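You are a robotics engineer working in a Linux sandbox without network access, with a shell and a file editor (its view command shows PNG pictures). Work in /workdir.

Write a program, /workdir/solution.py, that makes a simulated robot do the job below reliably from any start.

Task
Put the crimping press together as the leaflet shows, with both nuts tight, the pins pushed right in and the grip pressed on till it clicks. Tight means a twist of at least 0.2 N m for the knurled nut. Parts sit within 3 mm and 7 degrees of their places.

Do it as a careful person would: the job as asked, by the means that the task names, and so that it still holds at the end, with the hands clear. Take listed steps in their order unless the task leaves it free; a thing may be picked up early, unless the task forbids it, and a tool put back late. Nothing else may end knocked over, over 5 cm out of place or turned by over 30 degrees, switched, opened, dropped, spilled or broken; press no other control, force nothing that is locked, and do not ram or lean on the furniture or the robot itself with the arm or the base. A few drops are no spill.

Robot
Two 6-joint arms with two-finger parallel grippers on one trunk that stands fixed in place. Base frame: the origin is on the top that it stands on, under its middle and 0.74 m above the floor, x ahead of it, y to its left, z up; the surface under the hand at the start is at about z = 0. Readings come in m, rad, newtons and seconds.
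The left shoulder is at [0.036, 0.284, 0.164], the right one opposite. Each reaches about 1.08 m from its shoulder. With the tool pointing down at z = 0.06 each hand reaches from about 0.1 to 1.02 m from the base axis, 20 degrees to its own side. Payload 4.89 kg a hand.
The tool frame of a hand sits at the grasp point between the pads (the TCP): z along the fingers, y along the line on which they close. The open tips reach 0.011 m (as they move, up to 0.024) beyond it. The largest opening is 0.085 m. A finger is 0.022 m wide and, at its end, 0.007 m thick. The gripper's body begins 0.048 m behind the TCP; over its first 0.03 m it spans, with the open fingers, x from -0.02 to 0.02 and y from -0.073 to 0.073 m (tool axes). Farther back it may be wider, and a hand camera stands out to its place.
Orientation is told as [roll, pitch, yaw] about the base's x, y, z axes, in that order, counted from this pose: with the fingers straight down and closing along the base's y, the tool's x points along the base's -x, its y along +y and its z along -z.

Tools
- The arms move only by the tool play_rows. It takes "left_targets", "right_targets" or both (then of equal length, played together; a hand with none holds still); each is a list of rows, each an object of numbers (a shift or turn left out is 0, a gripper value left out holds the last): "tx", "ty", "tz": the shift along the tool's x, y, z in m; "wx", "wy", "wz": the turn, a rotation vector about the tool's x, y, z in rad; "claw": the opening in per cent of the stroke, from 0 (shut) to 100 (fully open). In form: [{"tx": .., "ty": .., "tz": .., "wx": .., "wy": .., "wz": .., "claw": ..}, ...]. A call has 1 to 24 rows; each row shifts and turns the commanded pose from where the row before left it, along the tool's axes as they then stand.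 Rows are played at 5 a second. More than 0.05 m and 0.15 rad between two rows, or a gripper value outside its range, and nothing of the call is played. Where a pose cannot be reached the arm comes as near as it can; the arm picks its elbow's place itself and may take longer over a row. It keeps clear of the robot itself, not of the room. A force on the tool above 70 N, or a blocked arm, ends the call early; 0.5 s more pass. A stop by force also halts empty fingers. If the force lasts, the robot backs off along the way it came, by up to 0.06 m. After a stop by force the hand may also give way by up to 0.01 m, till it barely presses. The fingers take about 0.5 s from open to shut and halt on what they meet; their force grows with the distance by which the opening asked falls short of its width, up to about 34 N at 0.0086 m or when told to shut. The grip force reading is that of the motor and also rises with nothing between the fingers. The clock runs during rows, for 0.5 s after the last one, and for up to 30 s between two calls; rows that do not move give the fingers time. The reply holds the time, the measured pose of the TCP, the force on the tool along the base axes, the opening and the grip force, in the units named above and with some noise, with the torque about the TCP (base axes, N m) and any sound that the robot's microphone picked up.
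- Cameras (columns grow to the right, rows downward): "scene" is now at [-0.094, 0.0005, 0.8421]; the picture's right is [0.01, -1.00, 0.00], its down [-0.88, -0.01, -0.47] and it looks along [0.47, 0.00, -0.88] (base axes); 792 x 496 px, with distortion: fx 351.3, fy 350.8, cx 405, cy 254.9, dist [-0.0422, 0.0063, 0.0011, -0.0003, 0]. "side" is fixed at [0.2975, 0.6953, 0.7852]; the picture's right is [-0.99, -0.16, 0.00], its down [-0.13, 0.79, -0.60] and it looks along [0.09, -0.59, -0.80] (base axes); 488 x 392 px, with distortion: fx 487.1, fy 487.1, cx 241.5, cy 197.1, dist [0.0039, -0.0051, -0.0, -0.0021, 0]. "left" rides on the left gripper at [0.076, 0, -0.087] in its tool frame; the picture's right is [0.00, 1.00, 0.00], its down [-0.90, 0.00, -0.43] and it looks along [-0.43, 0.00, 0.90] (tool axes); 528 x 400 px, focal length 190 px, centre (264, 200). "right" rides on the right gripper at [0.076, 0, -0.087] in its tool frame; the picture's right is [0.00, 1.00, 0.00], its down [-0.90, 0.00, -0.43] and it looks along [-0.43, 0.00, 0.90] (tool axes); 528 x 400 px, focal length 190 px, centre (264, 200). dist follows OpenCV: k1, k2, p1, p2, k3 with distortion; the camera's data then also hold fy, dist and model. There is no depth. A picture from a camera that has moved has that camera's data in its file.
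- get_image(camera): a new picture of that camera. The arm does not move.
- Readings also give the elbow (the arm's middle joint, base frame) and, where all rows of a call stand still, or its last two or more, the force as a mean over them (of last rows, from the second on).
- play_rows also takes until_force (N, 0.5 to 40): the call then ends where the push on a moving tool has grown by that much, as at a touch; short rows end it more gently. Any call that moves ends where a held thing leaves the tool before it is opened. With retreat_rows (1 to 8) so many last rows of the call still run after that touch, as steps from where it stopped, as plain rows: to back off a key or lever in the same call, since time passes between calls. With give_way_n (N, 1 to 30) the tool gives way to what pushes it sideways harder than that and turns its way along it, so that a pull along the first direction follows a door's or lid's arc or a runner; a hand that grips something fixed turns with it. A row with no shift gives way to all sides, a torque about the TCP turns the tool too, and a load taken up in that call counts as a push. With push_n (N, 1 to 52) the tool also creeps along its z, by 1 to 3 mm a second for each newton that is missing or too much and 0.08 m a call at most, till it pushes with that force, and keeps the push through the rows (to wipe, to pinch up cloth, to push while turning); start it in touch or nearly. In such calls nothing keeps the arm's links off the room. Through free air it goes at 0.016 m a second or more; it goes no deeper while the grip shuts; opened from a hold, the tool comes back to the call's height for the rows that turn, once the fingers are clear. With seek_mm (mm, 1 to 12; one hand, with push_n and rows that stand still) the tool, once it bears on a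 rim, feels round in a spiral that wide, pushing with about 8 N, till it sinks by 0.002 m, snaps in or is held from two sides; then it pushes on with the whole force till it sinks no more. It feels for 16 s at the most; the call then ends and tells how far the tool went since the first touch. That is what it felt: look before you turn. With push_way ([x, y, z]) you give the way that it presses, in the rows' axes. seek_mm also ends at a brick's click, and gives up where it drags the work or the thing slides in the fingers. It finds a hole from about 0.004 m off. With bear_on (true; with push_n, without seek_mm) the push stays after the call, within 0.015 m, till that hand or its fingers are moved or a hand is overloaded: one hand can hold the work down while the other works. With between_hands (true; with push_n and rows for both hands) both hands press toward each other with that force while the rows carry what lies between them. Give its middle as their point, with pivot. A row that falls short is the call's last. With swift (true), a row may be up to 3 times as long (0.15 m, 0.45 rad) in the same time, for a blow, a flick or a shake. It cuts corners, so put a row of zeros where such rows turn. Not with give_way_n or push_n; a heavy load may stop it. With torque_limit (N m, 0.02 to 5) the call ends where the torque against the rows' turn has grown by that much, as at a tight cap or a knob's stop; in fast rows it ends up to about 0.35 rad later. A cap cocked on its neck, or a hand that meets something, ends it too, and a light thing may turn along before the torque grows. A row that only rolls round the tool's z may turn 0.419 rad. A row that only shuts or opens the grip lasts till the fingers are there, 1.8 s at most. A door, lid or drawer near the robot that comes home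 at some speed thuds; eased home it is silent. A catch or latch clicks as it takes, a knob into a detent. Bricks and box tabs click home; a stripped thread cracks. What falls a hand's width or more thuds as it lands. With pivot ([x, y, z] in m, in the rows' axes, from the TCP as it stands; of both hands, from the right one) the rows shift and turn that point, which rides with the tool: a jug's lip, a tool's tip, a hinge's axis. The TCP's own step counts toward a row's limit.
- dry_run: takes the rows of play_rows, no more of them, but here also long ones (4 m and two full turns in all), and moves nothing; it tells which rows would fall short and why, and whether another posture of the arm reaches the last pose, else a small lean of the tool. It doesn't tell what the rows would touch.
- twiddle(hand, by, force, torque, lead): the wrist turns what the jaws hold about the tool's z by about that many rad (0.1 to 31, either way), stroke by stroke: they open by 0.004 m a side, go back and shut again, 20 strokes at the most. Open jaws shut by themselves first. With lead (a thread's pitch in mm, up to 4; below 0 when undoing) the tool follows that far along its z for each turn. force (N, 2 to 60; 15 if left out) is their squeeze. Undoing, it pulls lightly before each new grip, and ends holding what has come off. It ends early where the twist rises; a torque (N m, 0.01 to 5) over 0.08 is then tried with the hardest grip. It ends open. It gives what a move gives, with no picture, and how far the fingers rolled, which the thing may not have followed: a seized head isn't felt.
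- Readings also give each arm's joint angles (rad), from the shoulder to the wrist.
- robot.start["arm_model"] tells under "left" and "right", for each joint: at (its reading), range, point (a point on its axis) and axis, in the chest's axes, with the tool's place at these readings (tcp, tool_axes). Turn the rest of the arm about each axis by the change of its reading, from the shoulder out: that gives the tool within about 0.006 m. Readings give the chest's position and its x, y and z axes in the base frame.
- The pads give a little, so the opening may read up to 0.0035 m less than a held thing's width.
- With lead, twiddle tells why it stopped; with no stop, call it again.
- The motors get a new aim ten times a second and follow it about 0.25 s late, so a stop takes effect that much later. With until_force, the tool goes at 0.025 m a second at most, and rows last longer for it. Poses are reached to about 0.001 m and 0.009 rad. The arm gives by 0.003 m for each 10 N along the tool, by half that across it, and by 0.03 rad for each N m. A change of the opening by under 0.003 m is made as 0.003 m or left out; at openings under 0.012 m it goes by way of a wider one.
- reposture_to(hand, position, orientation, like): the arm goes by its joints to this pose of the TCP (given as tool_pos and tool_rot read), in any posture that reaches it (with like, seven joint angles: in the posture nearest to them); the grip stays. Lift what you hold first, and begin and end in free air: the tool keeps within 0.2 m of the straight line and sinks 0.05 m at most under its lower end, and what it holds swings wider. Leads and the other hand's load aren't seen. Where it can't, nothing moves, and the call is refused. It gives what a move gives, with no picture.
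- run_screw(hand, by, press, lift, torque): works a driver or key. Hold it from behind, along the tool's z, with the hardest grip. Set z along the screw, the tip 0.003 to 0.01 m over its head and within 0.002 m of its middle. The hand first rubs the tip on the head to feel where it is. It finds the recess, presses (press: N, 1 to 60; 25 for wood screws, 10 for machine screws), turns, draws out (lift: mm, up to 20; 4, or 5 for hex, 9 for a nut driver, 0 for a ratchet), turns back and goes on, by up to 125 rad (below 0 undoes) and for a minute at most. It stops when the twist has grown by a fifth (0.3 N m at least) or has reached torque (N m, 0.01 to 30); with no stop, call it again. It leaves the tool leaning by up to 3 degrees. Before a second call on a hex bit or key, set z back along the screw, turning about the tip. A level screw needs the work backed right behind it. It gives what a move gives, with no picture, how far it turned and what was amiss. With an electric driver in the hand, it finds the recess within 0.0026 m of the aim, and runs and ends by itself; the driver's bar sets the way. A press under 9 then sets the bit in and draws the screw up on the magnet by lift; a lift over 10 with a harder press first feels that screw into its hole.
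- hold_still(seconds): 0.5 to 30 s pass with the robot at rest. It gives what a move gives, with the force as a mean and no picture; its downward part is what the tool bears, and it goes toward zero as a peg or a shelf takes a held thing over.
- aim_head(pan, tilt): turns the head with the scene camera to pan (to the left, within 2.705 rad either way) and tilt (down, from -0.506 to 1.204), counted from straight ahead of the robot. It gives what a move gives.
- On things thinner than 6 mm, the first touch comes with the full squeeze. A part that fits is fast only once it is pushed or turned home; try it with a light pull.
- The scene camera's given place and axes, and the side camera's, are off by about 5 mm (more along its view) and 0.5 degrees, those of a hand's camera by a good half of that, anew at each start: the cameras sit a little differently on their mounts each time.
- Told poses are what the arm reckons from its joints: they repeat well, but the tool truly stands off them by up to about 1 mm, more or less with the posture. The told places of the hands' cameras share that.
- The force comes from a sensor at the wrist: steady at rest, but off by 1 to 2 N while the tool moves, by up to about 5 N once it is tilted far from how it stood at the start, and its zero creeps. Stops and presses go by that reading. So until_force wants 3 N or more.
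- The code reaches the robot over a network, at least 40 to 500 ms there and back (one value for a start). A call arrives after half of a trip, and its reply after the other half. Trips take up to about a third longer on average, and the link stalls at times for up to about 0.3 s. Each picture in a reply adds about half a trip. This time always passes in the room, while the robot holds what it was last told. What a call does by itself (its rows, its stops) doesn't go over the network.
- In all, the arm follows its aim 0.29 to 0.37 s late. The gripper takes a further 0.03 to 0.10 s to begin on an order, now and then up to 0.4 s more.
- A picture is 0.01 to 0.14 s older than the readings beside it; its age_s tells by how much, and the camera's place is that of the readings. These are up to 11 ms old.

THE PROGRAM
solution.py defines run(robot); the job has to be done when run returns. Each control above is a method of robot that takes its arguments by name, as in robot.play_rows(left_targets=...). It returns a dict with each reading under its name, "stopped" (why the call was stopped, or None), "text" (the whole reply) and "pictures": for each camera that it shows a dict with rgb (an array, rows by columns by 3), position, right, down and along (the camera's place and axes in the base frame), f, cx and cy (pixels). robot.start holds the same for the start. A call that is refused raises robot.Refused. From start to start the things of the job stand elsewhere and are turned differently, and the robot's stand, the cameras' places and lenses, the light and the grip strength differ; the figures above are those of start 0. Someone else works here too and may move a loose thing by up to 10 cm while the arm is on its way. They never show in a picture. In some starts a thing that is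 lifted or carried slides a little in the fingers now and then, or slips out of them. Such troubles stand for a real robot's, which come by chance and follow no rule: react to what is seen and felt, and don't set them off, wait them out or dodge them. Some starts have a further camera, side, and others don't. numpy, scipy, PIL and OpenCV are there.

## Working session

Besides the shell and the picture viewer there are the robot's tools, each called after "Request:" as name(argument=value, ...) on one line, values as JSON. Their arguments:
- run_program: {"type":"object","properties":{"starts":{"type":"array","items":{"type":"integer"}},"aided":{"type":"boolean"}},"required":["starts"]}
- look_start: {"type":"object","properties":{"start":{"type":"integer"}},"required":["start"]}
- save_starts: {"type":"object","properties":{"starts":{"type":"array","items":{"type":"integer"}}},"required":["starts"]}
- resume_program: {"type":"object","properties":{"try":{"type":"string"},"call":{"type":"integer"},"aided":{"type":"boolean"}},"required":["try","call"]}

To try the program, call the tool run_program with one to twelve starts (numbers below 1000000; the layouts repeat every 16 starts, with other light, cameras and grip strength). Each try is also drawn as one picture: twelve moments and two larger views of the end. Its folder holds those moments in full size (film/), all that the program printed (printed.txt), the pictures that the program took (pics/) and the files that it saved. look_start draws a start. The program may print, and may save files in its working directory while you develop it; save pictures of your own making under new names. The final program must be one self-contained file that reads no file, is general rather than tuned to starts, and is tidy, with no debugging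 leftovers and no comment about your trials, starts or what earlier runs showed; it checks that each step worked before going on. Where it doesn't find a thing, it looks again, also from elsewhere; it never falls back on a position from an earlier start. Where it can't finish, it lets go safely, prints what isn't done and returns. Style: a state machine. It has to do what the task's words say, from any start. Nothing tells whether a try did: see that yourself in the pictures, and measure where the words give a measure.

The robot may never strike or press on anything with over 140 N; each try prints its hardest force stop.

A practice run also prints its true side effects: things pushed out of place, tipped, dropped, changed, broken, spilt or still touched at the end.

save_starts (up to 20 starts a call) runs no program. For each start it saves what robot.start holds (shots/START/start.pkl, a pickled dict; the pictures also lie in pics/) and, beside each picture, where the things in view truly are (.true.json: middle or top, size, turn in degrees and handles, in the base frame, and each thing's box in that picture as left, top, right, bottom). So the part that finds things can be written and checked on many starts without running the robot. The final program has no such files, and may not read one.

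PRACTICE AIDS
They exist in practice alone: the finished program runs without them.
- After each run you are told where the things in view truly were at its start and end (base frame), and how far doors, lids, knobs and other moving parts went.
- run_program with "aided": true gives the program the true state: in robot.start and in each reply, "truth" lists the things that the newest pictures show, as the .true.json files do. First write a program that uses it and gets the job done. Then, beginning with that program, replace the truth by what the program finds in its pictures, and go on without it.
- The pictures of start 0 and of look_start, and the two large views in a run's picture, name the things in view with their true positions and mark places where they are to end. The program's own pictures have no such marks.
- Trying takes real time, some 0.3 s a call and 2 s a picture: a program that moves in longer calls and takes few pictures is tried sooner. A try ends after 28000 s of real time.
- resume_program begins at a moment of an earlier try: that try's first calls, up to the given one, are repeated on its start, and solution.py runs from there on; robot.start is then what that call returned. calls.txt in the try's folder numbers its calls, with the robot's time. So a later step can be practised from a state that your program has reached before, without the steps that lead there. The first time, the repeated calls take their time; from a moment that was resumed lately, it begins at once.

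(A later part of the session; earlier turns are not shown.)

Request:
run_program(starts=[312,313,314,315,316,317,318,319,320,321,322,323], aided=true)

```text
start 312: the program ran to its end; ended at 1185 s after 556 calls; force stops 0; side effects: hp nut0 on the floor; picture: runs/031_start312/film.png
truly, at the start (base frame, m): anvil die middle [0.211, 0.277, 0.02], turned 130.0 degrees; die pin middle [0.463, 0.115, 0.057], turned -90.0 degrees; spring seat middle [0.282, 0.168, 0.015], turned -114.0 degrees; return spring middle [0.178, -0.169, 0.011], turned -91.0 degrees; guide bush middle [0.404, 0.158, 0.019], turned -153.0 degrees; spring seat middle [0.213, 0.168, 0.015], turned -81.0 degrees; return spring middle [0.315, 0.096, 0.029], turned 113.0 degrees; guide bush middle [0.401, -0.054, 0.019], turned -4.0 degrees; ram plate middle [0.357, 0.299, 0.017], turned -56.0 degrees; crimping punch middle [0.511, 0.266, 0.025], turned 12.0 degrees; thrust cap middle [0.259, -0.438, 0.025], turned -4.0 degrees; press head middle [0.45, -0.065, 0.029], turned -90.0 degrees; cam lever middle [0.435, -0.297, 0.047], turned -90.0 degrees; pivot pin middle [0.35, -0.24, 0.025], turned -90.0 degrees; knurled nut middle [0.228, -0.235, 0.017], turned -169.0 degrees; knurled nut middle [0.291, -0.286, 0.017], turned -26.0 degrees
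truly, at the end (base frame, m): anvil die middle [0.32, -0.065, 0.044], turned -90.0 degrees; die pin middle [0.294, -0.065, 0.035], turned -62.0 degrees; spring seat middle [0.32, 0.011, 0.039], turned -89.0 degrees; return spring middle [0.32, -0.141, 0.065], turned 27.0 degrees; guide bush middle [0.32, -0.141, 0.094], turned -128.0 degrees; spring seat middle [0.32, -0.141, 0.039], turned -41.0 degrees; return spring middle [0.32, 0.011, 0.065], turned 144.0 degrees; guide bush middle [0.32, 0.011, 0.094], turned -31.0 degrees; ram plate middle [0.32, -0.065, 0.097], turned -90.0 degrees; crimping punch middle [0.32, -0.065, 0.089], turned 40.0 degrees; thrust cap middle [0.32, -0.065, 0.124], turned -4.0 degrees; press head middle [0.32, -0.064, 0.145], turned -90.0 degrees; cam lever middle [0.435, -0.296, 0.047], turned -90.0 degrees; pivot pin middle [0.346, -0.24, 0.027], turned -90.0 degrees; knurled nut middle [0.135, -0.726, -0.727], turned 143.0 degrees; knurled nut middle [0.32, 0.011, 0.146], turned -59.0 degrees
[146] PICK: the fingers missed the return spring
[166] DROP return spring 16 19 [ 303. -136.  188.]
[169] TRUE [([289, -138, 49], 109), ([320, 11, 65], 0)]
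[170] ALIGN: the return spring slipped from the fingers
[178] the return spring is not in its place
[325] DROP knurled nut 11 13 [325.  10. 222.]
[328] TRUE [([135, -726, -727], 90), ([291, -286, 17], 0)]
[329] ALIGN: the knurled nut slipped from the fingers
[337] the knurled nut is not in its place
[555] the knurled nut is not to be found
[556] not done: knurled nut, cam lever, pivot pin, grip
[556] clock 1184.7 real 1824 cpu 160

start 313: the program ran to its end; ended at 1410 s after 605 calls; force stops 0; side effects: none; picture: runs/031_start313/film.png
truly, at the start (base frame, m): anvil die middle [0.226, 0.312, 0.02], turned -65.0 degrees; die pin middle [0.463, 0.165, 0.057], turned -90.0 degrees; spring seat middle [0.234, 0.183, 0.015], turned -126.0 degrees; return spring middle [0.325, 0.145, 0.029], turned -90.0 degrees; guide bush middle [0.392, 0.176, 0.019], turned 105.0 degrees; spring seat middle [0.217, 0.056, 0.015], turned -28.0 degrees; return spring middle [0.218, 0.236, 0.029], turned -32.0 degrees; guide bush middle [0.404, 0.099, 0.019], turned 44.0 degrees; ram plate middle [0.385, 0.342, 0.017], turned 179.0 degrees; crimping punch middle [0.283, 0.123, 0.034], turned 140.0 degrees; thrust cap middle [0.287, -0.275, 0.025], turned -89.0 degrees; press head middle [0.45, -0.015, 0.029], turned -90.0 degrees; cam lever middle [0.435, -0.247, 0.047], turned -90.0 degrees; pivot pin middle [0.35, -0.19, 0.025], turned -90.0 degrees; knurled nut middle [0.2, -0.19, 0.011], turned 124.0 degrees; knurled nut middle [0.196, -0.236, 0.013], turned 89.0 degrees
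truly, at the end (base frame, m): anvil die middle [0.32, -0.015, 0.044], turned 90.0 degrees; die pin middle [0.295, -0.015, 0.035], turned -74.0 degrees; spring seat middle [0.32, -0.09, 0.039], turned -93.0 degrees; return spring middle [0.321, 0.062, 0.065], turned -72.0 degrees; guide bush middle [0.32, -0.091, 0.094], turned 133.0 degrees; spring seat middle [0.32, 0.061, 0.039], turned 13.0 degrees; return spring middle [0.319, -0.091, 0.065], turned -2.0 degrees; guide bush middle [0.32, 0.061, 0.094], turned 74.0 degrees; ram plate middle [0.32, -0.015, 0.097], turned 90.0 degrees; crimping punch middle [0.32, -0.015, 0.089], turned 169.0 degrees; thrust cap middle [0.32, -0.014, 0.124], turned -102.0 degrees; press head middle [0.32, -0.014, 0.145], turned -90.0 degrees; cam lever middle [0.321, -0.06, 0.173], turned -92.0 degrees; pivot pin middle [0.314, -0.014, 0.152], turned -84.0 degrees; knurled nut middle [0.32, 0.061, 0.146], turned 88.0 degrees; knurled nut middle [0.32, -0.091, 0.146], turned -17.0 degrees
[112] DROP return spring 3 9 [325. 145. 219.]
[115] TRUE [([324, 145, 29], 0), ([218, 236, 29], 0)]
[116] ALIGN: the return spring slipped from the fingers
[278] the knurled nut has slid in the fingers
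[327] DROP knurled nut 4 14 [ 252. -253.  106.]
[330] TRUE [([320, 61, 146], 0), ([195, -244, 13], 90)]
[331] ALIGN: the knurled nut slipped from the fingers
[422] DROP cam lever 3 9 [ 436. -248.  225.]
[425] TRUE [([474, -253, 15], 91)]
[426] ALIGN: the cam lever slipped from the fingers
[448] the cam lever has slid in the fingers
[514] DROP pivot pin 7 15 [ 289. -156.  248.]
[517] TRUE [([312, -206, 18], 90)]
[518] ALIGN: the pivot pin slipped from the fingers
[556] DROP grip 10 13 [ 336. -155.  198.]
[559] TRUE []
[560] ALIGN: the grip slipped from the fingers
[605] the press is assembled
[605] clock 1409.8 real 2606 cpu 188

start 314: the program ran to its end; ended at 1321 s after 600 calls; force stops 0; side effects: none; picture: runs/031_start314/film.png
truly, at the start (base frame, m): anvil die middle [0.199, 0.094, 0.017], turned -90.0 degrees; die pin middle [0.463, 0.065, 0.057], turned -90.0 degrees; spring seat middle [0.288, 0.124, 0.015], turned -120.0 degrees; return spring middle [0.231, -0.136, 0.029], turned -108.0 degrees; guide bush middle [0.412, 0.063, 0.019], turned -40.0 degrees; spring seat middle [0.214, 0.224, 0.015], turned -21.0 degrees; return spring middle [0.282, 0.031, 0.029], turned 16.0 degrees; guide bush middle [0.438, 0.007, 0.019], turned -76.0 degrees; ram plate middle [0.331, 0.222, 0.017], turned 35.0 degrees; crimping punch middle [0.51, 0.199, 0.025], turned 96.0 degrees; thrust cap middle [0.281, -0.421, 0.025], turned 165.0 degrees; press head middle [0.45, -0.115, 0.029], turned -90.0 degrees; cam lever middle [0.435, -0.346, 0.047], turned -90.0 degrees; pivot pin middle [0.35, -0.29, 0.025], turned -90.0 degrees; knurled nut middle [0.22, -0.237, 0.017], turned -95.0 degrees; knurled nut middle [0.212, -0.323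, 0.017], turned 117.0 degrees
truly, at the end (base frame, m): anvil die middle [0.32, -0.115, 0.044], turned -90.0 degrees; die pin middle [0.295, -0.115, 0.035], turned -70.0 degrees; spring seat middle [0.32, -0.039, 0.039], turned -97.0 degrees; return spring middle [0.321, -0.191, 0.065], turned -147.0 degrees; guide bush middle [0.32, -0.191, 0.094], turned -14.0 degrees; spring seat middle [0.32, -0.191, 0.039], turned 14.0 degrees; return spring middle [0.321, -0.038, 0.065], turned 38.0 degrees; guide bush middle [0.321, -0.039, 0.094], turned -120.0 degrees; ram plate middle [0.321, -0.115, 0.097], turned -90.0 degrees; crimping punch middle [0.321, -0.115, 0.089], turned 111.0 degrees; thrust cap middle [0.321, -0.115, 0.124], turned 164.0 degrees; press head middle [0.321, -0.115, 0.145], turned -90.0 degrees; cam lever middle [0.32, -0.161, 0.173], turned -91.0 degrees; pivot pin middle [0.315, -0.115, 0.152], turned 92.0 degrees; knurled nut middle [0.32, -0.039, 0.146], turned -163.0 degrees; knurled nut middle [0.32, -0.191, 0.146], turned 51.0 degrees
[42] DROP anvil die 3 11 [212.  53. 126.]
[45] TRUE [([194, 88, 16], 18)]
[46] ALIGN: the anvil die slipped from the fingers
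[65] ALIGN: the anvil die slipped from the fingers
[225] DROP ram plate 7 23 [349. 167. 220.]
[228] TRUE [([331, 222, 17], 0)]
[229] ALIGN: the ram plate slipped from the fingers
[247] ALIGN: the ram plate slipped from the fingers
[382] DROP knurled nut 7 13 [ 284. -248.  198.]
[385] TRUE [([320, -39, 146], 0), ([229, -306, 17], 0)]
[386] ALIGN: the knurled nut slipped from the fingers
[458] DROP cam lever 5 9 [ 390. -274.  226.]
[461] TRUE [([437, -347, 47], 70)]
[462] ALIGN: the cam lever slipped from the fingers
[502] DROP pivot pin 9 13 [ 253. -115.  247.]
[505] TRUE [([254, -225, 17], 82)]
[506] ALIGN: the pivot pin slipped from the fingers
[548] DROP grip 6 7 [ 320. -233.  224.]
[551] TRUE []
[552] ALIGN: the grip slipped from the fingers
[560] the grip is not in its place
[600] the press is assembled
[600] clock 1320.4 real 2360 cpu 168

start 315: the program ran to its end; ended at 1466 s after 661 calls; force stops 0; side effects: none; picture: runs/031_start315/film.png
truly, at the start (base frame, m): anvil die middle [0.211, 0.272, 0.02], turned -17.0 degrees; die pin middle [0.463, 0.115, 0.057], turned -90.0 degrees; spring seat middle [0.307, 0.073, 0.015], turned -169.0 degrees; return spring middle [0.234, -0.098, 0.029], turned 25.0 degrees; guide bush middle [0.495, -0.039, 0.019], turned -105.0 degrees; spring seat middle [0.411, 0.163, 0.015], turned -137.0 degrees; return spring middle [0.294, 0.141, 0.029], turned -89.0 degrees; guide bush middle [0.355, 0.139, 0.019], turned 26.0 degrees; ram plate middle [0.363, 0.291, 0.017], turned 141.0 degrees; crimping punch middle [0.231, 0.032, 0.034], turned 128.0 degrees; thrust cap middle [0.264, -0.393, 0.025], turned -14.0 degrees; press head middle [0.409, -0.089, 0.029], turned -96.0 degrees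; cam lever middle [0.435, -0.297, 0.047], turned -90.0 degrees; pivot pin middle [0.35, -0.24, 0.025], turned -90.0 degrees; knurled nut middle [0.2, -0.265, 0.011], turned 118.0 degrees; knurled nut middle [0.255, -0.28, 0.017], turned -90.0 degrees
truly, at the end (base frame, m): anvil die middle [0.32, -0.065, 0.044], turned 90.0 degrees; die pin middle [0.294, -0.065, 0.035], turned -74.0 degrees; spring seat middle [0.32, 0.01, 0.039], turned -133.0 degrees; return spring middle [0.32, -0.141, 0.065], turned 3.0 degrees; guide bush middle [0.32, -0.141, 0.094], turned -135.0 degrees; spring seat middle [0.32, -0.141, 0.039], turned -121.0 degrees; return spring middle [0.321, 0.011, 0.065], turned -74.0 degrees; guide bush middle [0.32, 0.01, 0.094], turned 55.0 degrees; ram plate middle [0.321, -0.066, 0.097], turned 90.0 degrees; crimping punch middle [0.32, -0.065, 0.089], turned 160.0 degrees; press head middle [0.32, -0.065, 0.145], turned -90.0 degrees; cam lever middle [0.321, -0.112, 0.173], turned -91.0 degrees; pivot pin middle [0.314, -0.065, 0.152], turned -90.0 degrees; knurled nut middle [0.32, 0.011, 0.146], turned 84.0 degrees; knurled nut middle [0.32, -0.141, 0.146], turned 11.0 degrees; lever grip middle [0.321, -0.174, 0.195], turned 45.0 degrees
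[40] DROP anvil die 22 22 [282. -66.  80.]
[43] TRUE [([280, -66, 44], 0)]
[49] the anvil die has slid in the fingers
[59] INSERT: the anvil die stopped -11.4 mm short of its place
[65] the anvil die has slid in the fingers
[75] INSERT: the anvil die stopped -13.3 mm short of its place
[81] the anvil die has slid in the fingers
[91] INSERT: the anvil die stopped -13.2 mm short of its place
[110] the anvil die is not where it was
[341] DROP knurled nut 11 15 [326. -30. 222.]
[344] TRUE [([200, -265, 11], 38), ([97, -275, 8], 180)]
[345] ALIGN: the knurled nut slipped from the fingers
[406] the knurled nut has slid in the fingers
[579] DROP cam lever 5 11 [ 390. -225.  226.]
[582] TRUE [([437, -299, 45], 82)]
[583] ALIGN: the cam lever slipped from the fingers
[661] the press is assembled
[661] clock 1465.8 real 2490 cpu 222

start 316: the program ran to its end; ended at 1414 s after 560 calls; force stops 0; side effects: none; picture: runs/031_start316/film.png
truly, at the start (base frame, m): anvil die middle [0.309, 0.144, 0.02], turned -29.0 degrees; die pin middle [0.463, 0.115, 0.057], turned -90.0 degrees; spring seat middle [0.198, 0.074, 0.006], turned 124.0 degrees; return spring middle [0.253, 0.227, 0.029], turned -178.0 degrees; guide bush middle [0.494, -0.117, 0.019], turned -163.0 degrees; spring seat middle [0.221, 0.276, 0.015], turned -90.0 degrees; return spring middle [0.228, -0.117, 0.029], turned 95.0 degrees; guide bush middle [0.411, 0.1, 0.019], turned -40.0 degrees; ram plate middle [0.395, 0.291, 0.017], turned 17.0 degrees; crimping punch middle [0.409, 0.195, 0.034], turned 156.0 degrees; thrust cap middle [0.223, -0.341, 0.025], turned -107.0 degrees; press head middle [0.42, -0.092, 0.029], turned 108.0 degrees; cam lever middle [0.435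, -0.297, 0.047], turned -90.0 degrees; pivot pin middle [0.35, -0.24, 0.025], turned -90.0 degrees; knurled nut middle [0.283, -0.215, 0.017], turned 38.0 degrees; knurled nut middle [0.236, -0.289, 0.017], turned -25.0 degrees
truly, at the end (base frame, m): anvil die middle [0.32, -0.065, 0.044], turned -90.0 degrees; die pin middle [0.294, -0.065, 0.035], turned -64.0 degrees; spring seat middle [0.32, 0.011, 0.039], turned 123.0 degrees; return spring middle [0.32, -0.142, 0.065], turned -143.0 degrees; guide bush middle [0.319, -0.14, 0.094], turned 167.0 degrees; spring seat middle [0.32, -0.141, 0.039], turned -53.0 degrees; return spring middle [0.32, 0.012, 0.065], turned 71.0 degrees; guide bush middle [0.32, 0.012, 0.094], turned -12.0 degrees; ram plate middle [0.32, -0.064, 0.097], turned -90.0 degrees; crimping punch middle [0.32, -0.064, 0.089], turned 171.0 degrees; thrust cap middle [0.32, -0.064, 0.124], turned -147.0 degrees; press head middle [0.319, -0.065, 0.145], turned -90.0 degrees; cam lever middle [0.32, -0.111, 0.173], turned -93.0 degrees; pivot pin middle [0.314, -0.064, 0.152], turned -90.0 degrees; knurled nut middle [0.32, 0.011, 0.146], turned -4.0 degrees; knurled nut middle [0.32, -0.141, 0.146], turned -75.0 degrees
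[40] DROP anvil die 17 18 [281. -65.  77.]
[43] TRUE [([281, -65, 44], 0)]
[44] ALIGN: the anvil die slipped from the fingers
[265] PICK: the thrust cap slipped from the fingers
[431] DROP cam lever 4 9 [ 411. -261.  226.]
[434] TRUE [([480, -303, 15], 91)]
[435] ALIGN: the cam lever slipped from the fingers
[560] the press is assembled
[560] clock 1413.8 real 2811 cpu 160

start 317: the program ran to its end; ended at 975 s after 479 calls; force stops 0; side effects: none; picture: runs/031_start317/film.png
truly, at the start (base frame, m): anvil die middle [0.219, 0.025, 0.02], turned -143.0 degrees; die pin middle [0.463, 0.115, 0.057], turned -90.0 degrees; spring seat middle [0.241, 0.195, 0.015], turned -62.0 degrees; return spring middle [0.217, 0.271, 0.029], turned -136.0 degrees; guide bush middle [0.396, 0.018, 0.019], turned -163.0 degrees; spring seat middle [0.204, 0.128, 0.012], turned 74.0 degrees; return spring middle [0.459, 0.27, 0.029], turned 39.0 degrees; guide bush middle [0.484, 0.057, 0.019], turned 160.0 degrees; ram plate middle [0.374, 0.283, 0.017], turned -66.0 degrees; crimping punch middle [0.301, 0.149, 0.034], turned 15.0 degrees; thrust cap middle [0.211, -0.425, 0.025], turned 72.0 degrees; press head middle [0.483, -0.069, 0.029], turned -84.0 degrees; cam lever middle [0.435, -0.297, 0.047], turned -90.0 degrees; pivot pin middle [0.35, -0.24, 0.025], turned -90.0 degrees; knurled nut middle [0.197, -0.205, 0.008], turned 145.0 degrees; knurled nut middle [0.2, -0.283, 0.01], turned -22.0 degrees
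truly, at the end (base frame, m): anvil die middle [0.32, -0.064, 0.044], turned -90.0 degrees; die pin middle [0.294, -0.064, 0.035], turned -61.0 degrees; spring seat middle [0.32, -0.141, 0.039], turned -44.0 degrees; return spring middle [0.32, 0.011, 0.065], turned -77.0 degrees; guide bush middle [0.32, 0.011, 0.094], turned -130.0 degrees; spring seat middle [0.32, 0.011, 0.039], turned 98.0 degrees; return spring middle [0.32, -0.14, 0.065], turned 53.0 degrees; guide bush middle [0.32, -0.141, 0.094], turned -165.0 degrees; ram plate middle [0.321, -0.065, 0.097], turned -90.0 degrees; crimping punch middle [0.32, -0.065, 0.089], turned 36.0 degrees; thrust cap middle [0.32, -0.064, 0.124], turned 43.0 degrees; press head middle [0.32, -0.064, 0.145], turned -90.0 degrees; cam lever middle [0.32, -0.111, 0.173], turned -93.0 degrees; pivot pin middle [0.314, -0.064, 0.152], turned -90.0 degrees; knurled nut middle [0.32, 0.011, 0.146], turned 123.0 degrees; knurled nut middle [0.32, -0.141, 0.146], turned -75.0 degrees
[124] the return spring is not where it was
[141] DROP return spring 4 14 [472. 184. 196.]
[144] TRUE [([320, 11, 65], 0), ([472, 221, 29], 0)]
[145] ALIGN: the return spring slipped from the fingers
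[203] the guide bush has slid in the fingers
[274] ALIGN: the press head slipped from the fingers
[314] the knurled nut has slid in the fingers
[368] the knurled nut has slid in the fingers
[417] DROP cam lever 11 11 [ 320. -113.  225.]
[420] TRUE [([319, -110, 173], 70)]
[421] ALIGN: the cam lever slipped from the fingers
[479] the press is assembled
[479] clock 974.6 real 1965 cpu 129

start 318: the program ran to its end; ended at 1126 s after 519 calls; force stops 0; side effects: none; picture: runs/031_start318/film.png
truly, at the start (base frame, m): anvil die middle [0.28, 0.261, 0.02], turned -15.0 degrees; die pin middle [0.463, 0.215, 0.057], turned -90.0 degrees; spring seat middle [0.225, 0.054, 0.015], turned -18.0 degrees; return spring middle [0.408, 0.279, 0.029], turned 141.0 degrees; guide bush middle [0.44, 0.156, 0.019], turned -163.0 degrees; spring seat middle [0.256, 0.366, 0.015], turned 91.0 degrees; return spring middle [0.23, 0.007, 0.029], turned 163.0 degrees; guide bush middle [0.497, 0.182, 0.019], turned 4.0 degrees; ram plate middle [0.402, 0.428, 0.016], turned 48.0 degrees; crimping punch middle [0.51, 0.332, 0.025], turned -179.0 degrees; thrust cap middle [0.074, -0.261, 0.016], turned -137.0 degrees; press head middle [0.45, 0.035, 0.029], turned -90.0 degrees; cam lever middle [0.435, -0.197, 0.047], turned -90.0 degrees; pivot pin middle [0.35, -0.14, 0.025], turned -90.0 degrees; knurled nut middle [0.317, -0.098, 0.017], turned -156.0 degrees; knurled nut middle [0.255, -0.18, 0.017], turned -90.0 degrees
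truly, at the end (base frame, m): anvil die middle [0.32, 0.035, 0.044], turned 90.0 degrees; die pin middle [0.294, 0.035, 0.035], turned -75.0 degrees; spring seat middle [0.32, 0.112, 0.039], turned 24.0 degrees; return spring middle [0.32, -0.04, 0.065], turned -93.0 degrees; guide bush middle [0.32, 0.112, 0.094], turned -103.0 degrees; spring seat middle [0.32, -0.04, 0.039], turned 106.0 degrees; return spring middle [0.32, 0.111, 0.065], turned -142.0 degrees; guide bush middle [0.32, -0.041, 0.094], turned 19.0 degrees; ram plate middle [0.32, 0.036, 0.097], turned -90.0 degrees; crimping punch middle [0.32, 0.036, 0.089], turned -179.0 degrees; thrust cap middle [0.32, 0.036, 0.124], turned 132.0 degrees; press head middle [0.319, 0.036, 0.145], turned -90.0 degrees; cam lever middle [0.32, -0.01, 0.173], turned -92.0 degrees; pivot pin middle [0.314, 0.036, 0.152], turned -90.0 degrees; knurled nut middle [0.32, 0.112, 0.146], turned -100.0 degrees; knurled nut middle [0.32, -0.04, 0.146], turned -130.0 degrees
[129] DROP return spring 12 15 [321. -42. 219.]
[132] TRUE [([396, 91, 20], 90), ([320, 111, 65], 0)]
[133] ALIGN: the return spring slipped from the fingers
[141] the return spring is not in its place
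[388] DROP cam lever 6 9 [365. -89. 226.]
[391] TRUE [([462, -199, 15], 91)]
[392] ALIGN: the cam lever slipped from the fingers
[519] the press is assembled
[519] clock 1126.0 real 2055 cpu 152

start 319: the program ran to its end; ended at 1492 s after 629 calls; force stops 0; side effects: none; picture: runs/031_start319/film.png
truly, at the start (base frame, m): anvil die middle [0.223, 0.005, 0.02], turned -86.0 degrees; die pin middle [0.463, 0.215, 0.057], turned -90.0 degrees; spring seat middle [0.483, 0.299, 0.015], turned -92.0 degrees; return spring middle [0.3, 0.212, 0.029], turned -30.0 degrees; guide bush middle [0.423, 0.172, 0.019], turned 158.0 degrees; spring seat middle [0.225, 0.213, 0.015], turned 0.0 degrees; return spring middle [0.174, 0.132, 0.011], turned -90.0 degrees; guide bush middle [0.411, 0.113, 0.019], turned -170.0 degrees; ram plate middle [0.259, 0.377, 0.017], turned -71.0 degrees; crimping punch middle [0.215, 0.25, 0.034], turned 33.0 degrees; thrust cap middle [0.102, -0.256, 0.016], turned -19.0 degrees; press head middle [0.473, -0.024, 0.029], turned -99.0 degrees; cam lever middle [0.435, -0.197, 0.047], turned -90.0 degrees; pivot pin middle [0.35, -0.14, 0.025], turned -90.0 degrees; knurled nut middle [0.302, -0.178, 0.017], turned 76.0 degrees; knurled nut middle [0.199, -0.145, 0.009], turned 16.0 degrees
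truly, at the end (base frame, m): anvil die middle [0.32, 0.035, 0.044], turned -90.0 degrees; die pin middle [0.294, 0.035, 0.035], turned -68.0 degrees; spring seat middle [0.32, -0.041, 0.039], turned -134.0 degrees; return spring middle [0.321, 0.111, 0.065], turned -7.0 degrees; guide bush middle [0.32, -0.041, 0.094], turned 157.0 degrees; spring seat middle [0.32, 0.111, 0.039], turned 31.0 degrees; return spring middle [0.32, -0.041, 0.065], turned 2.0 degrees; guide bush middle [0.32, 0.111, 0.094], turned -139.0 degrees; ram plate middle [0.32, 0.035, 0.097], turned -90.0 degrees; crimping punch middle [0.32, 0.035, 0.089], turned 79.0 degrees; thrust cap middle [0.32, 0.035, 0.124], turned -112.0 degrees; press head middle [0.32, 0.036, 0.145], turned -90.0 degrees; cam lever middle [0.32, -0.011, 0.173], turned -91.0 degrees; pivot pin middle [0.314, 0.036, 0.152], turned -88.0 degrees; knurled nut middle [0.32, -0.041, 0.146], turned 37.0 degrees; knurled nut middle [0.32, 0.111, 0.146], turned -34.0 degrees
[107] PICK: the fingers missed the return spring
[126] DROP return spring 10 9 [319. 110. 216.]
[129] TRUE [([321, 111, 65], 0), ([174, 132, 11], 90)]
[130] ALIGN: the return spring slipped from the fingers
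[218] the crimping punch is not where it was
[328] the knurled nut has slid in the fingers
[426] DROP cam lever 10 9 [319. -13. 226.]
[429] TRUE [([342, -50, 38], 93)]
[430] ALIGN: the cam lever slipped from the fingers
[439] the cam lever is not in its place
[447] there is no way to take the cam lever as it seems to lie
[503] the cam lever has slid in the fingers
[570] DROP pivot pin 3 15 [ 289. -138.  162.]
[573] TRUE [([315, -143, 17], 82)]
[574] ALIGN: the pivot pin slipped from the fingers
[629] the press is assembled
[629] clock 1492.1 real 2687 cpu 333

start 320: the program ran to its end; ended at 1845 s after 772 calls; force stops 0; side effects: none; picture: runs/031_start320/film.png
truly, at the start (base frame, m): anvil die middle [0.225, 0.086, 0.02], turned 84.0 degrees; die pin middle [0.463, 0.215, 0.057], turned -90.0 degrees; spring seat middle [0.222, 0.377, 0.015], turned -91.0 degrees; return spring middle [0.279, -0.133, 0.029], turned -119.0 degrees; guide bush middle [0.392, -0.013, 0.019], turned 88.0 degrees; spring seat middle [0.243, 0.325, 0.015], turned -141.0 degrees; return spring middle [0.329, 0.178, 0.029], turned -148.0 degrees; guide bush middle [0.438, 0.164, 0.019], turned -158.0 degrees; ram plate middle [0.392, 0.407, 0.017], turned -6.0 degrees; crimping punch middle [0.537, 0.283, 0.007], turned -117.0 degrees; thrust cap middle [0.224, -0.278, 0.025], turned -80.0 degrees; press head middle [0.472, 0.008, 0.029], turned -93.0 degrees; cam lever middle [0.435, -0.197, 0.047], turned -90.0 degrees; pivot pin middle [0.35, -0.14, 0.025], turned -90.0 degrees; knurled nut middle [0.2, -0.133, 0.01], turned -70.0 degrees; knurled nut middle [0.317, -0.19, 0.017], turned -26.0 degrees
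truly, at the end (base frame, m): anvil die middle [0.32, 0.037, 0.044], turned 90.0 degrees; die pin middle [0.294, 0.036, 0.035], turned -79.0 degrees; spring seat middle [0.32, -0.04, 0.039], turned -64.0 degrees; return spring middle [0.32, -0.04, 0.065], turned -153.0 degrees; guide bush middle [0.32, -0.04, 0.094], turned 120.0 degrees; spring seat middle [0.32, 0.113, 0.039], turned -103.0 degrees; return spring middle [0.319, 0.113, 0.065], turned -108.0 degrees; guide bush middle [0.32, 0.112, 0.094], turned 177.0 degrees; ram plate middle [0.32, 0.037, 0.097], turned -90.0 degrees; crimping punch middle [0.319, 0.037, 0.089], turned 169.0 degrees; thrust cap middle [0.32, 0.037, 0.124], turned -122.0 degrees; press head middle [0.32, 0.037, 0.145], turned -90.0 degrees; cam lever middle [0.32, -0.01, 0.173], turned -90.0 degrees; pivot pin middle [0.314, 0.037, 0.152], turned -90.0 degrees; knurled nut middle [0.32, 0.113, 0.146], turned -112.0 degrees; knurled nut middle [0.32, -0.039, 0.146], turned -76.0 degrees
[43] the anvil die has slid in the fingers
[151] PICK: the fingers missed the return spring
[207] DROP guide bush 11 11 [320. -41. 196.]
[210] TRUE [([320, -41, 94], 0), ([320, 111, 94], 0)]
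[211] ALIGN: the guide bush slipped from the fingers
[355] the thrust cap has slid in the fingers
[394] the knurled nut has slid in the fingers
[492] DROP cam lever 9 11 [320. -13. 226.]
[495] TRUE [([387, -106, 15], 91)]
[496] ALIGN: the cam lever slipped from the fingers
[505] the cam lever is not in its place
[505] there is no way to take the cam lever as it seems to lie
[611] DROP grip 7 7 [320. -83. 222.]
[614] TRUE []
[615] ALIGN: the grip slipped from the fingers
[623] the grip is not in its place
[636] PICK: the fingers met something over the grip
[662] INSERT: the grip stopped 3.2 mm short of its place
[668] the grip has slid in the fingers
[679] INSERT: the grip stopped 3.9 mm short of its place
[699] the grip is not in its place
[712] PICK: the fingers met something over the grip
[729] PICK: the fingers met something over the grip
[746] PICK: the fingers met something over the grip
[761] PICK: the fingers met something over the grip
[772] not done: grip
[772] clock 1845.0 real 3710 cpu 460

start 321: the program ran to its end; ended at 1335 s after 584 calls; force stops 0; side effects: none; picture: runs/031_start321/film.png
truly, at the start (base frame, m): anvil die middle [0.211, 0.154, 0.02], turned -65.0 degrees; die pin middle [0.463, 0.115, 0.057], turned -90.0 degrees; spring seat middle [0.314, 0.106, 0.015], turned -71.0 degrees; return spring middle [0.447, 0.264, 0.029], turned 167.0 degrees; guide bush middle [0.424, 0.125, 0.019], turned 151.0 degrees; spring seat middle [0.274, 0.151, 0.015], turned 67.0 degrees; return spring middle [0.325, 0.157, 0.029], turned -90.0 degrees; guide bush middle [0.449, 0.071, 0.019], turned 48.0 degrees; ram plate middle [0.256, 0.299, 0.017], turned 153.0 degrees; crimping punch middle [0.428, 0.176,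 0.034], turned -176.0 degrees; thrust cap middle [0.213, -0.417, 0.025], turned 155.0 degrees; press head middle [0.395, -0.056, 0.029], turned 92.0 degrees; cam lever middle [0.435, -0.297, 0.047], turned -90.0 degrees; pivot pin middle [0.35, -0.24, 0.025], turned -90.0 degrees; knurled nut middle [0.199, -0.205, 0.009], turned -30.0 degrees; knurled nut middle [0.255, -0.28, 0.017], turned -90.0 degrees
truly, at the end (base frame, m): anvil die middle [0.32, -0.065, 0.044], turned -90.0 degrees; die pin middle [0.294, -0.065, 0.035], turned -67.0 degrees; spring seat middle [0.32, 0.011, 0.039], turned -56.0 degrees; return spring middle [0.319, -0.141, 0.065], turned -178.0 degrees; guide bush middle [0.32, -0.141, 0.094], turned 151.0 degrees; spring seat middle [0.32, -0.141, 0.039], turned 93.0 degrees; return spring middle [0.32, 0.012, 0.065], turned -73.0 degrees; guide bush middle [0.32, 0.011, 0.094], turned 137.0 degrees; ram plate middle [0.32, -0.065, 0.097], turned 90.0 degrees; crimping punch middle [0.32, -0.065, 0.089], turned -161.0 degrees; thrust cap middle [0.32, -0.065, 0.124], turned 121.0 degrees; press head middle [0.319, -0.066, 0.145], turned -90.0 degrees; cam lever middle [0.32, -0.112, 0.173], turned -93.0 degrees; pivot pin middle [0.314, -0.065, 0.152], turned -91.0 degrees; knurled nut middle [0.32, 0.011, 0.146], turned -91.0 degrees; knurled nut middle [0.32, -0.141, 0.146], turned -128.0 degrees
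[76] DROP spring seat 5 10 [320.  59. 196.]
[79] TRUE [([314, 106, 15], 0), ([274, 151, 15], 0)]
[80] ALIGN: the spring seat slipped from the fingers
[152] DROP return spring 9 16 [434.  63. 205.]
[155] TRUE [([452, 167, 75], 0), ([320, 12, 65], 0)]
[156] ALIGN: the return spring slipped from the fingers
[170] the return spring is not where it was
[357] the knurled nut has slid in the fingers
[454] DROP cam lever 3 9 [ 435. -299.  225.]
[457] TRUE [([430, -298, 45], 79)]
[458] ALIGN: the cam lever slipped from the fingers
[479] the cam lever has slid in the fingers
[584] the press is assembled
[584] clock 1334.8 real 2357 cpu 168

start 322: the program ran to its end; ended at 833 s after 255 calls; force stops 0; side effects: none; picture: runs/031_start322/film.png
truly, at the start (base frame, m): anvil die middle [0.423, 0.214, 0.02], turned 101.0 degrees; die pin middle [0.463, 0.115, 0.057], turned -90.0 degrees; spring seat middle [0.203, 0.08, 0.011], turned -19.0 degrees; return spring middle [0.308, -0.201, 0.029], turned 129.0 degrees; guide bush middle [0.388, -0.073, 0.019], turned -88.0 degrees; spring seat middle [0.242, 0.179, 0.015], turned -24.0 degrees; return spring middle [0.336, 0.145, 0.029], turned -136.0 degrees; guide bush middle [0.404, 0.035, 0.019], turned -148.0 degrees; ram plate middle [0.34, 0.292, 0.017], turned -82.0 degrees; crimping punch middle [0.512, 0.228, 0.025], turned 136.0 degrees; thrust cap middle [0.144, -0.327, 0.016], turned -180.0 degrees; press head middle [0.45, -0.065, 0.029], turned -90.0 degrees; cam lever middle [0.435, -0.297, 0.047], turned -90.0 degrees; pivot pin middle [0.35, -0.24, 0.025], turned -90.0 degrees; knurled nut middle [0.23, -0.104, 0.017], turned -41.0 degrees; knurled nut middle [0.283, -0.276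, 0.017], turned 134.0 degrees
truly, at the end (base frame, m): anvil die middle [0.255, 0.266, 0.024], turned 0.0 degrees; die pin middle [0.463, 0.115, 0.057], turned -90.0 degrees; spring seat middle [0.203, 0.08, 0.011], turned -18.0 degrees; return spring middle [0.308, -0.201, 0.029], turned 129.0 degrees; guide bush middle [0.388, -0.073, 0.019], turned -88.0 degrees; spring seat middle [0.242, 0.179, 0.015], turned -24.0 degrees; return spring middle [0.336, 0.145, 0.029], turned -136.0 degrees; guide bush middle [0.404, 0.035, 0.019], turned -148.0 degrees; ram plate middle [0.34, 0.292, 0.017], turned -82.0 degrees; crimping punch middle [0.512, 0.228, 0.025], turned 136.0 degrees; thrust cap middle [0.144, -0.327, 0.016], turned -180.0 degrees; press head middle [0.45, -0.065, 0.029], turned -90.0 degrees; cam lever middle [0.435, -0.296, 0.047], turned -90.0 degrees; pivot pin middle [0.349, -0.24, 0.026], turned -90.0 degrees; knurled nut middle [0.23, -0.104, 0.017], turned -41.0 degrees; knurled nut middle [0.283, -0.276, 0.017], turned 134.0 degrees
[40] DROP anvil die 15 18 [282. -64. 153.]
[43] TRUE [([165, -63, 11], 180)]
[44] ALIGN: the anvil die slipped from the fingers
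[193] SEARCH: the right hand did not get through: it is off its way
[225] APPROACH: the left arm fell short
[255] not done: anvil die, die pin, spring seat, spring seat, return spring, return spring, guide bush, guide bush, ram plate, crimping punch, thrust cap, press head, knurled nut, knurled nut, cam lever, pivot pin, grip
[255] clock 833.3 real 1177 cpu 239

start 323: the program ran to its end; ended at 1122 s after 525 calls; force stops 0; side effects: none; picture: runs/031_start323/film.png
truly, at the start (base frame, m): anvil die middle [0.22, 0.08, 0.02], turned 57.0 degrees; die pin middle [0.463, 0.115, 0.057], turned -90.0 degrees; spring seat middle [0.279, 0.079, 0.015], turned 138.0 degrees; return spring middle [0.512, 0.247, 0.02], turned 101.0 degrees; guide bush middle [0.429, 0.081, 0.019], turned -69.0 degrees; spring seat middle [0.214, 0.252, 0.015], turned -122.0 degrees; return spring middle [0.23, -0.037, 0.029], turned -46.0 degrees; guide bush middle [0.393, -0.074, 0.019], turned -122.0 degrees; ram plate middle [0.348, 0.321, 0.016], turned -23.0 degrees; crimping punch middle [0.324, 0.184, 0.034], turned 134.0 degrees; thrust cap middle [0.285, -0.342, 0.025], turned 146.0 degrees; press head middle [0.482, -0.166, 0.029], turned 89.0 degrees; cam lever middle [0.435, -0.296, 0.047], turned -90.0 degrees; pivot pin middle [0.35, -0.24, 0.025], turned -90.0 degrees; knurled nut middle [0.23, -0.104, 0.017], turned -102.0 degrees; knurled nut middle [0.249, -0.267, 0.017], turned -100.0 degrees
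truly, at the end (base frame, m): anvil die middle [0.32, -0.065, 0.044], turned 90.0 degrees; die pin middle [0.294, -0.065, 0.035], turned -60.0 degrees; spring seat middle [0.32, 0.011, 0.039], turned 161.0 degrees; return spring middle [0.32, -0.141, 0.065], turned 105.0 degrees; guide bush middle [0.32, -0.141, 0.094], turned -172.0 degrees; spring seat middle [0.32, -0.141, 0.039], turned -71.0 degrees; return spring middle [0.32, 0.012, 0.065], turned -93.0 degrees; guide bush middle [0.321, 0.011, 0.094], turned -151.0 degrees; ram plate middle [0.321, -0.064, 0.097], turned -90.0 degrees; crimping punch middle [0.32, -0.065, 0.089], turned 149.0 degrees; thrust cap middle [0.32, -0.065, 0.124], turned 133.0 degrees; press head middle [0.32, -0.064, 0.145], turned -90.0 degrees; cam lever middle [0.32, -0.111, 0.173], turned -93.0 degrees; pivot pin middle [0.315, -0.064, 0.152], turned -90.0 degrees; knurled nut middle [0.32, 0.011, 0.146], turned -154.0 degrees; knurled nut middle [0.32, -0.141, 0.146], turned -155.0 degrees
[166] DROP guide bush 11 12 [ 321. -141.  195.]
[169] TRUE [([338, -109, 43], 0), ([320, 11, 94], 0)]
[170] ALIGN: the guide bush slipped from the fingers
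[178] the guide bush is not in its place
[337] DROP knurled nut 6 10 [ 306. -171.  197.]
[340] TRUE [([320, 11, 146], 0), ([250, -267, 17], 0)]
[341] ALIGN: the knurled nut slipped from the fingers
[422] DROP cam lever 3 9 [ 436. -299.  225.]
[425] TRUE [([443, -298, 45], 80)]
[426] ALIGN: the cam lever slipped from the fingers
[525] the press is assembled
[525] clock 1122.0 real 2181 cpu 173
```

```bash
cd /workdir && python3 dev/final.py && cp solution.py tmp/final_v4.py && wc -l solution.py && diff -rq src tmp/src_v9
```

```text
used once: ['align', 'approach', 'choose', 'finish', 'recover', 'release', 'replan', 'secure']
unused in places {'tool'}
2310 lines; longest 165
2310 solution.py
```

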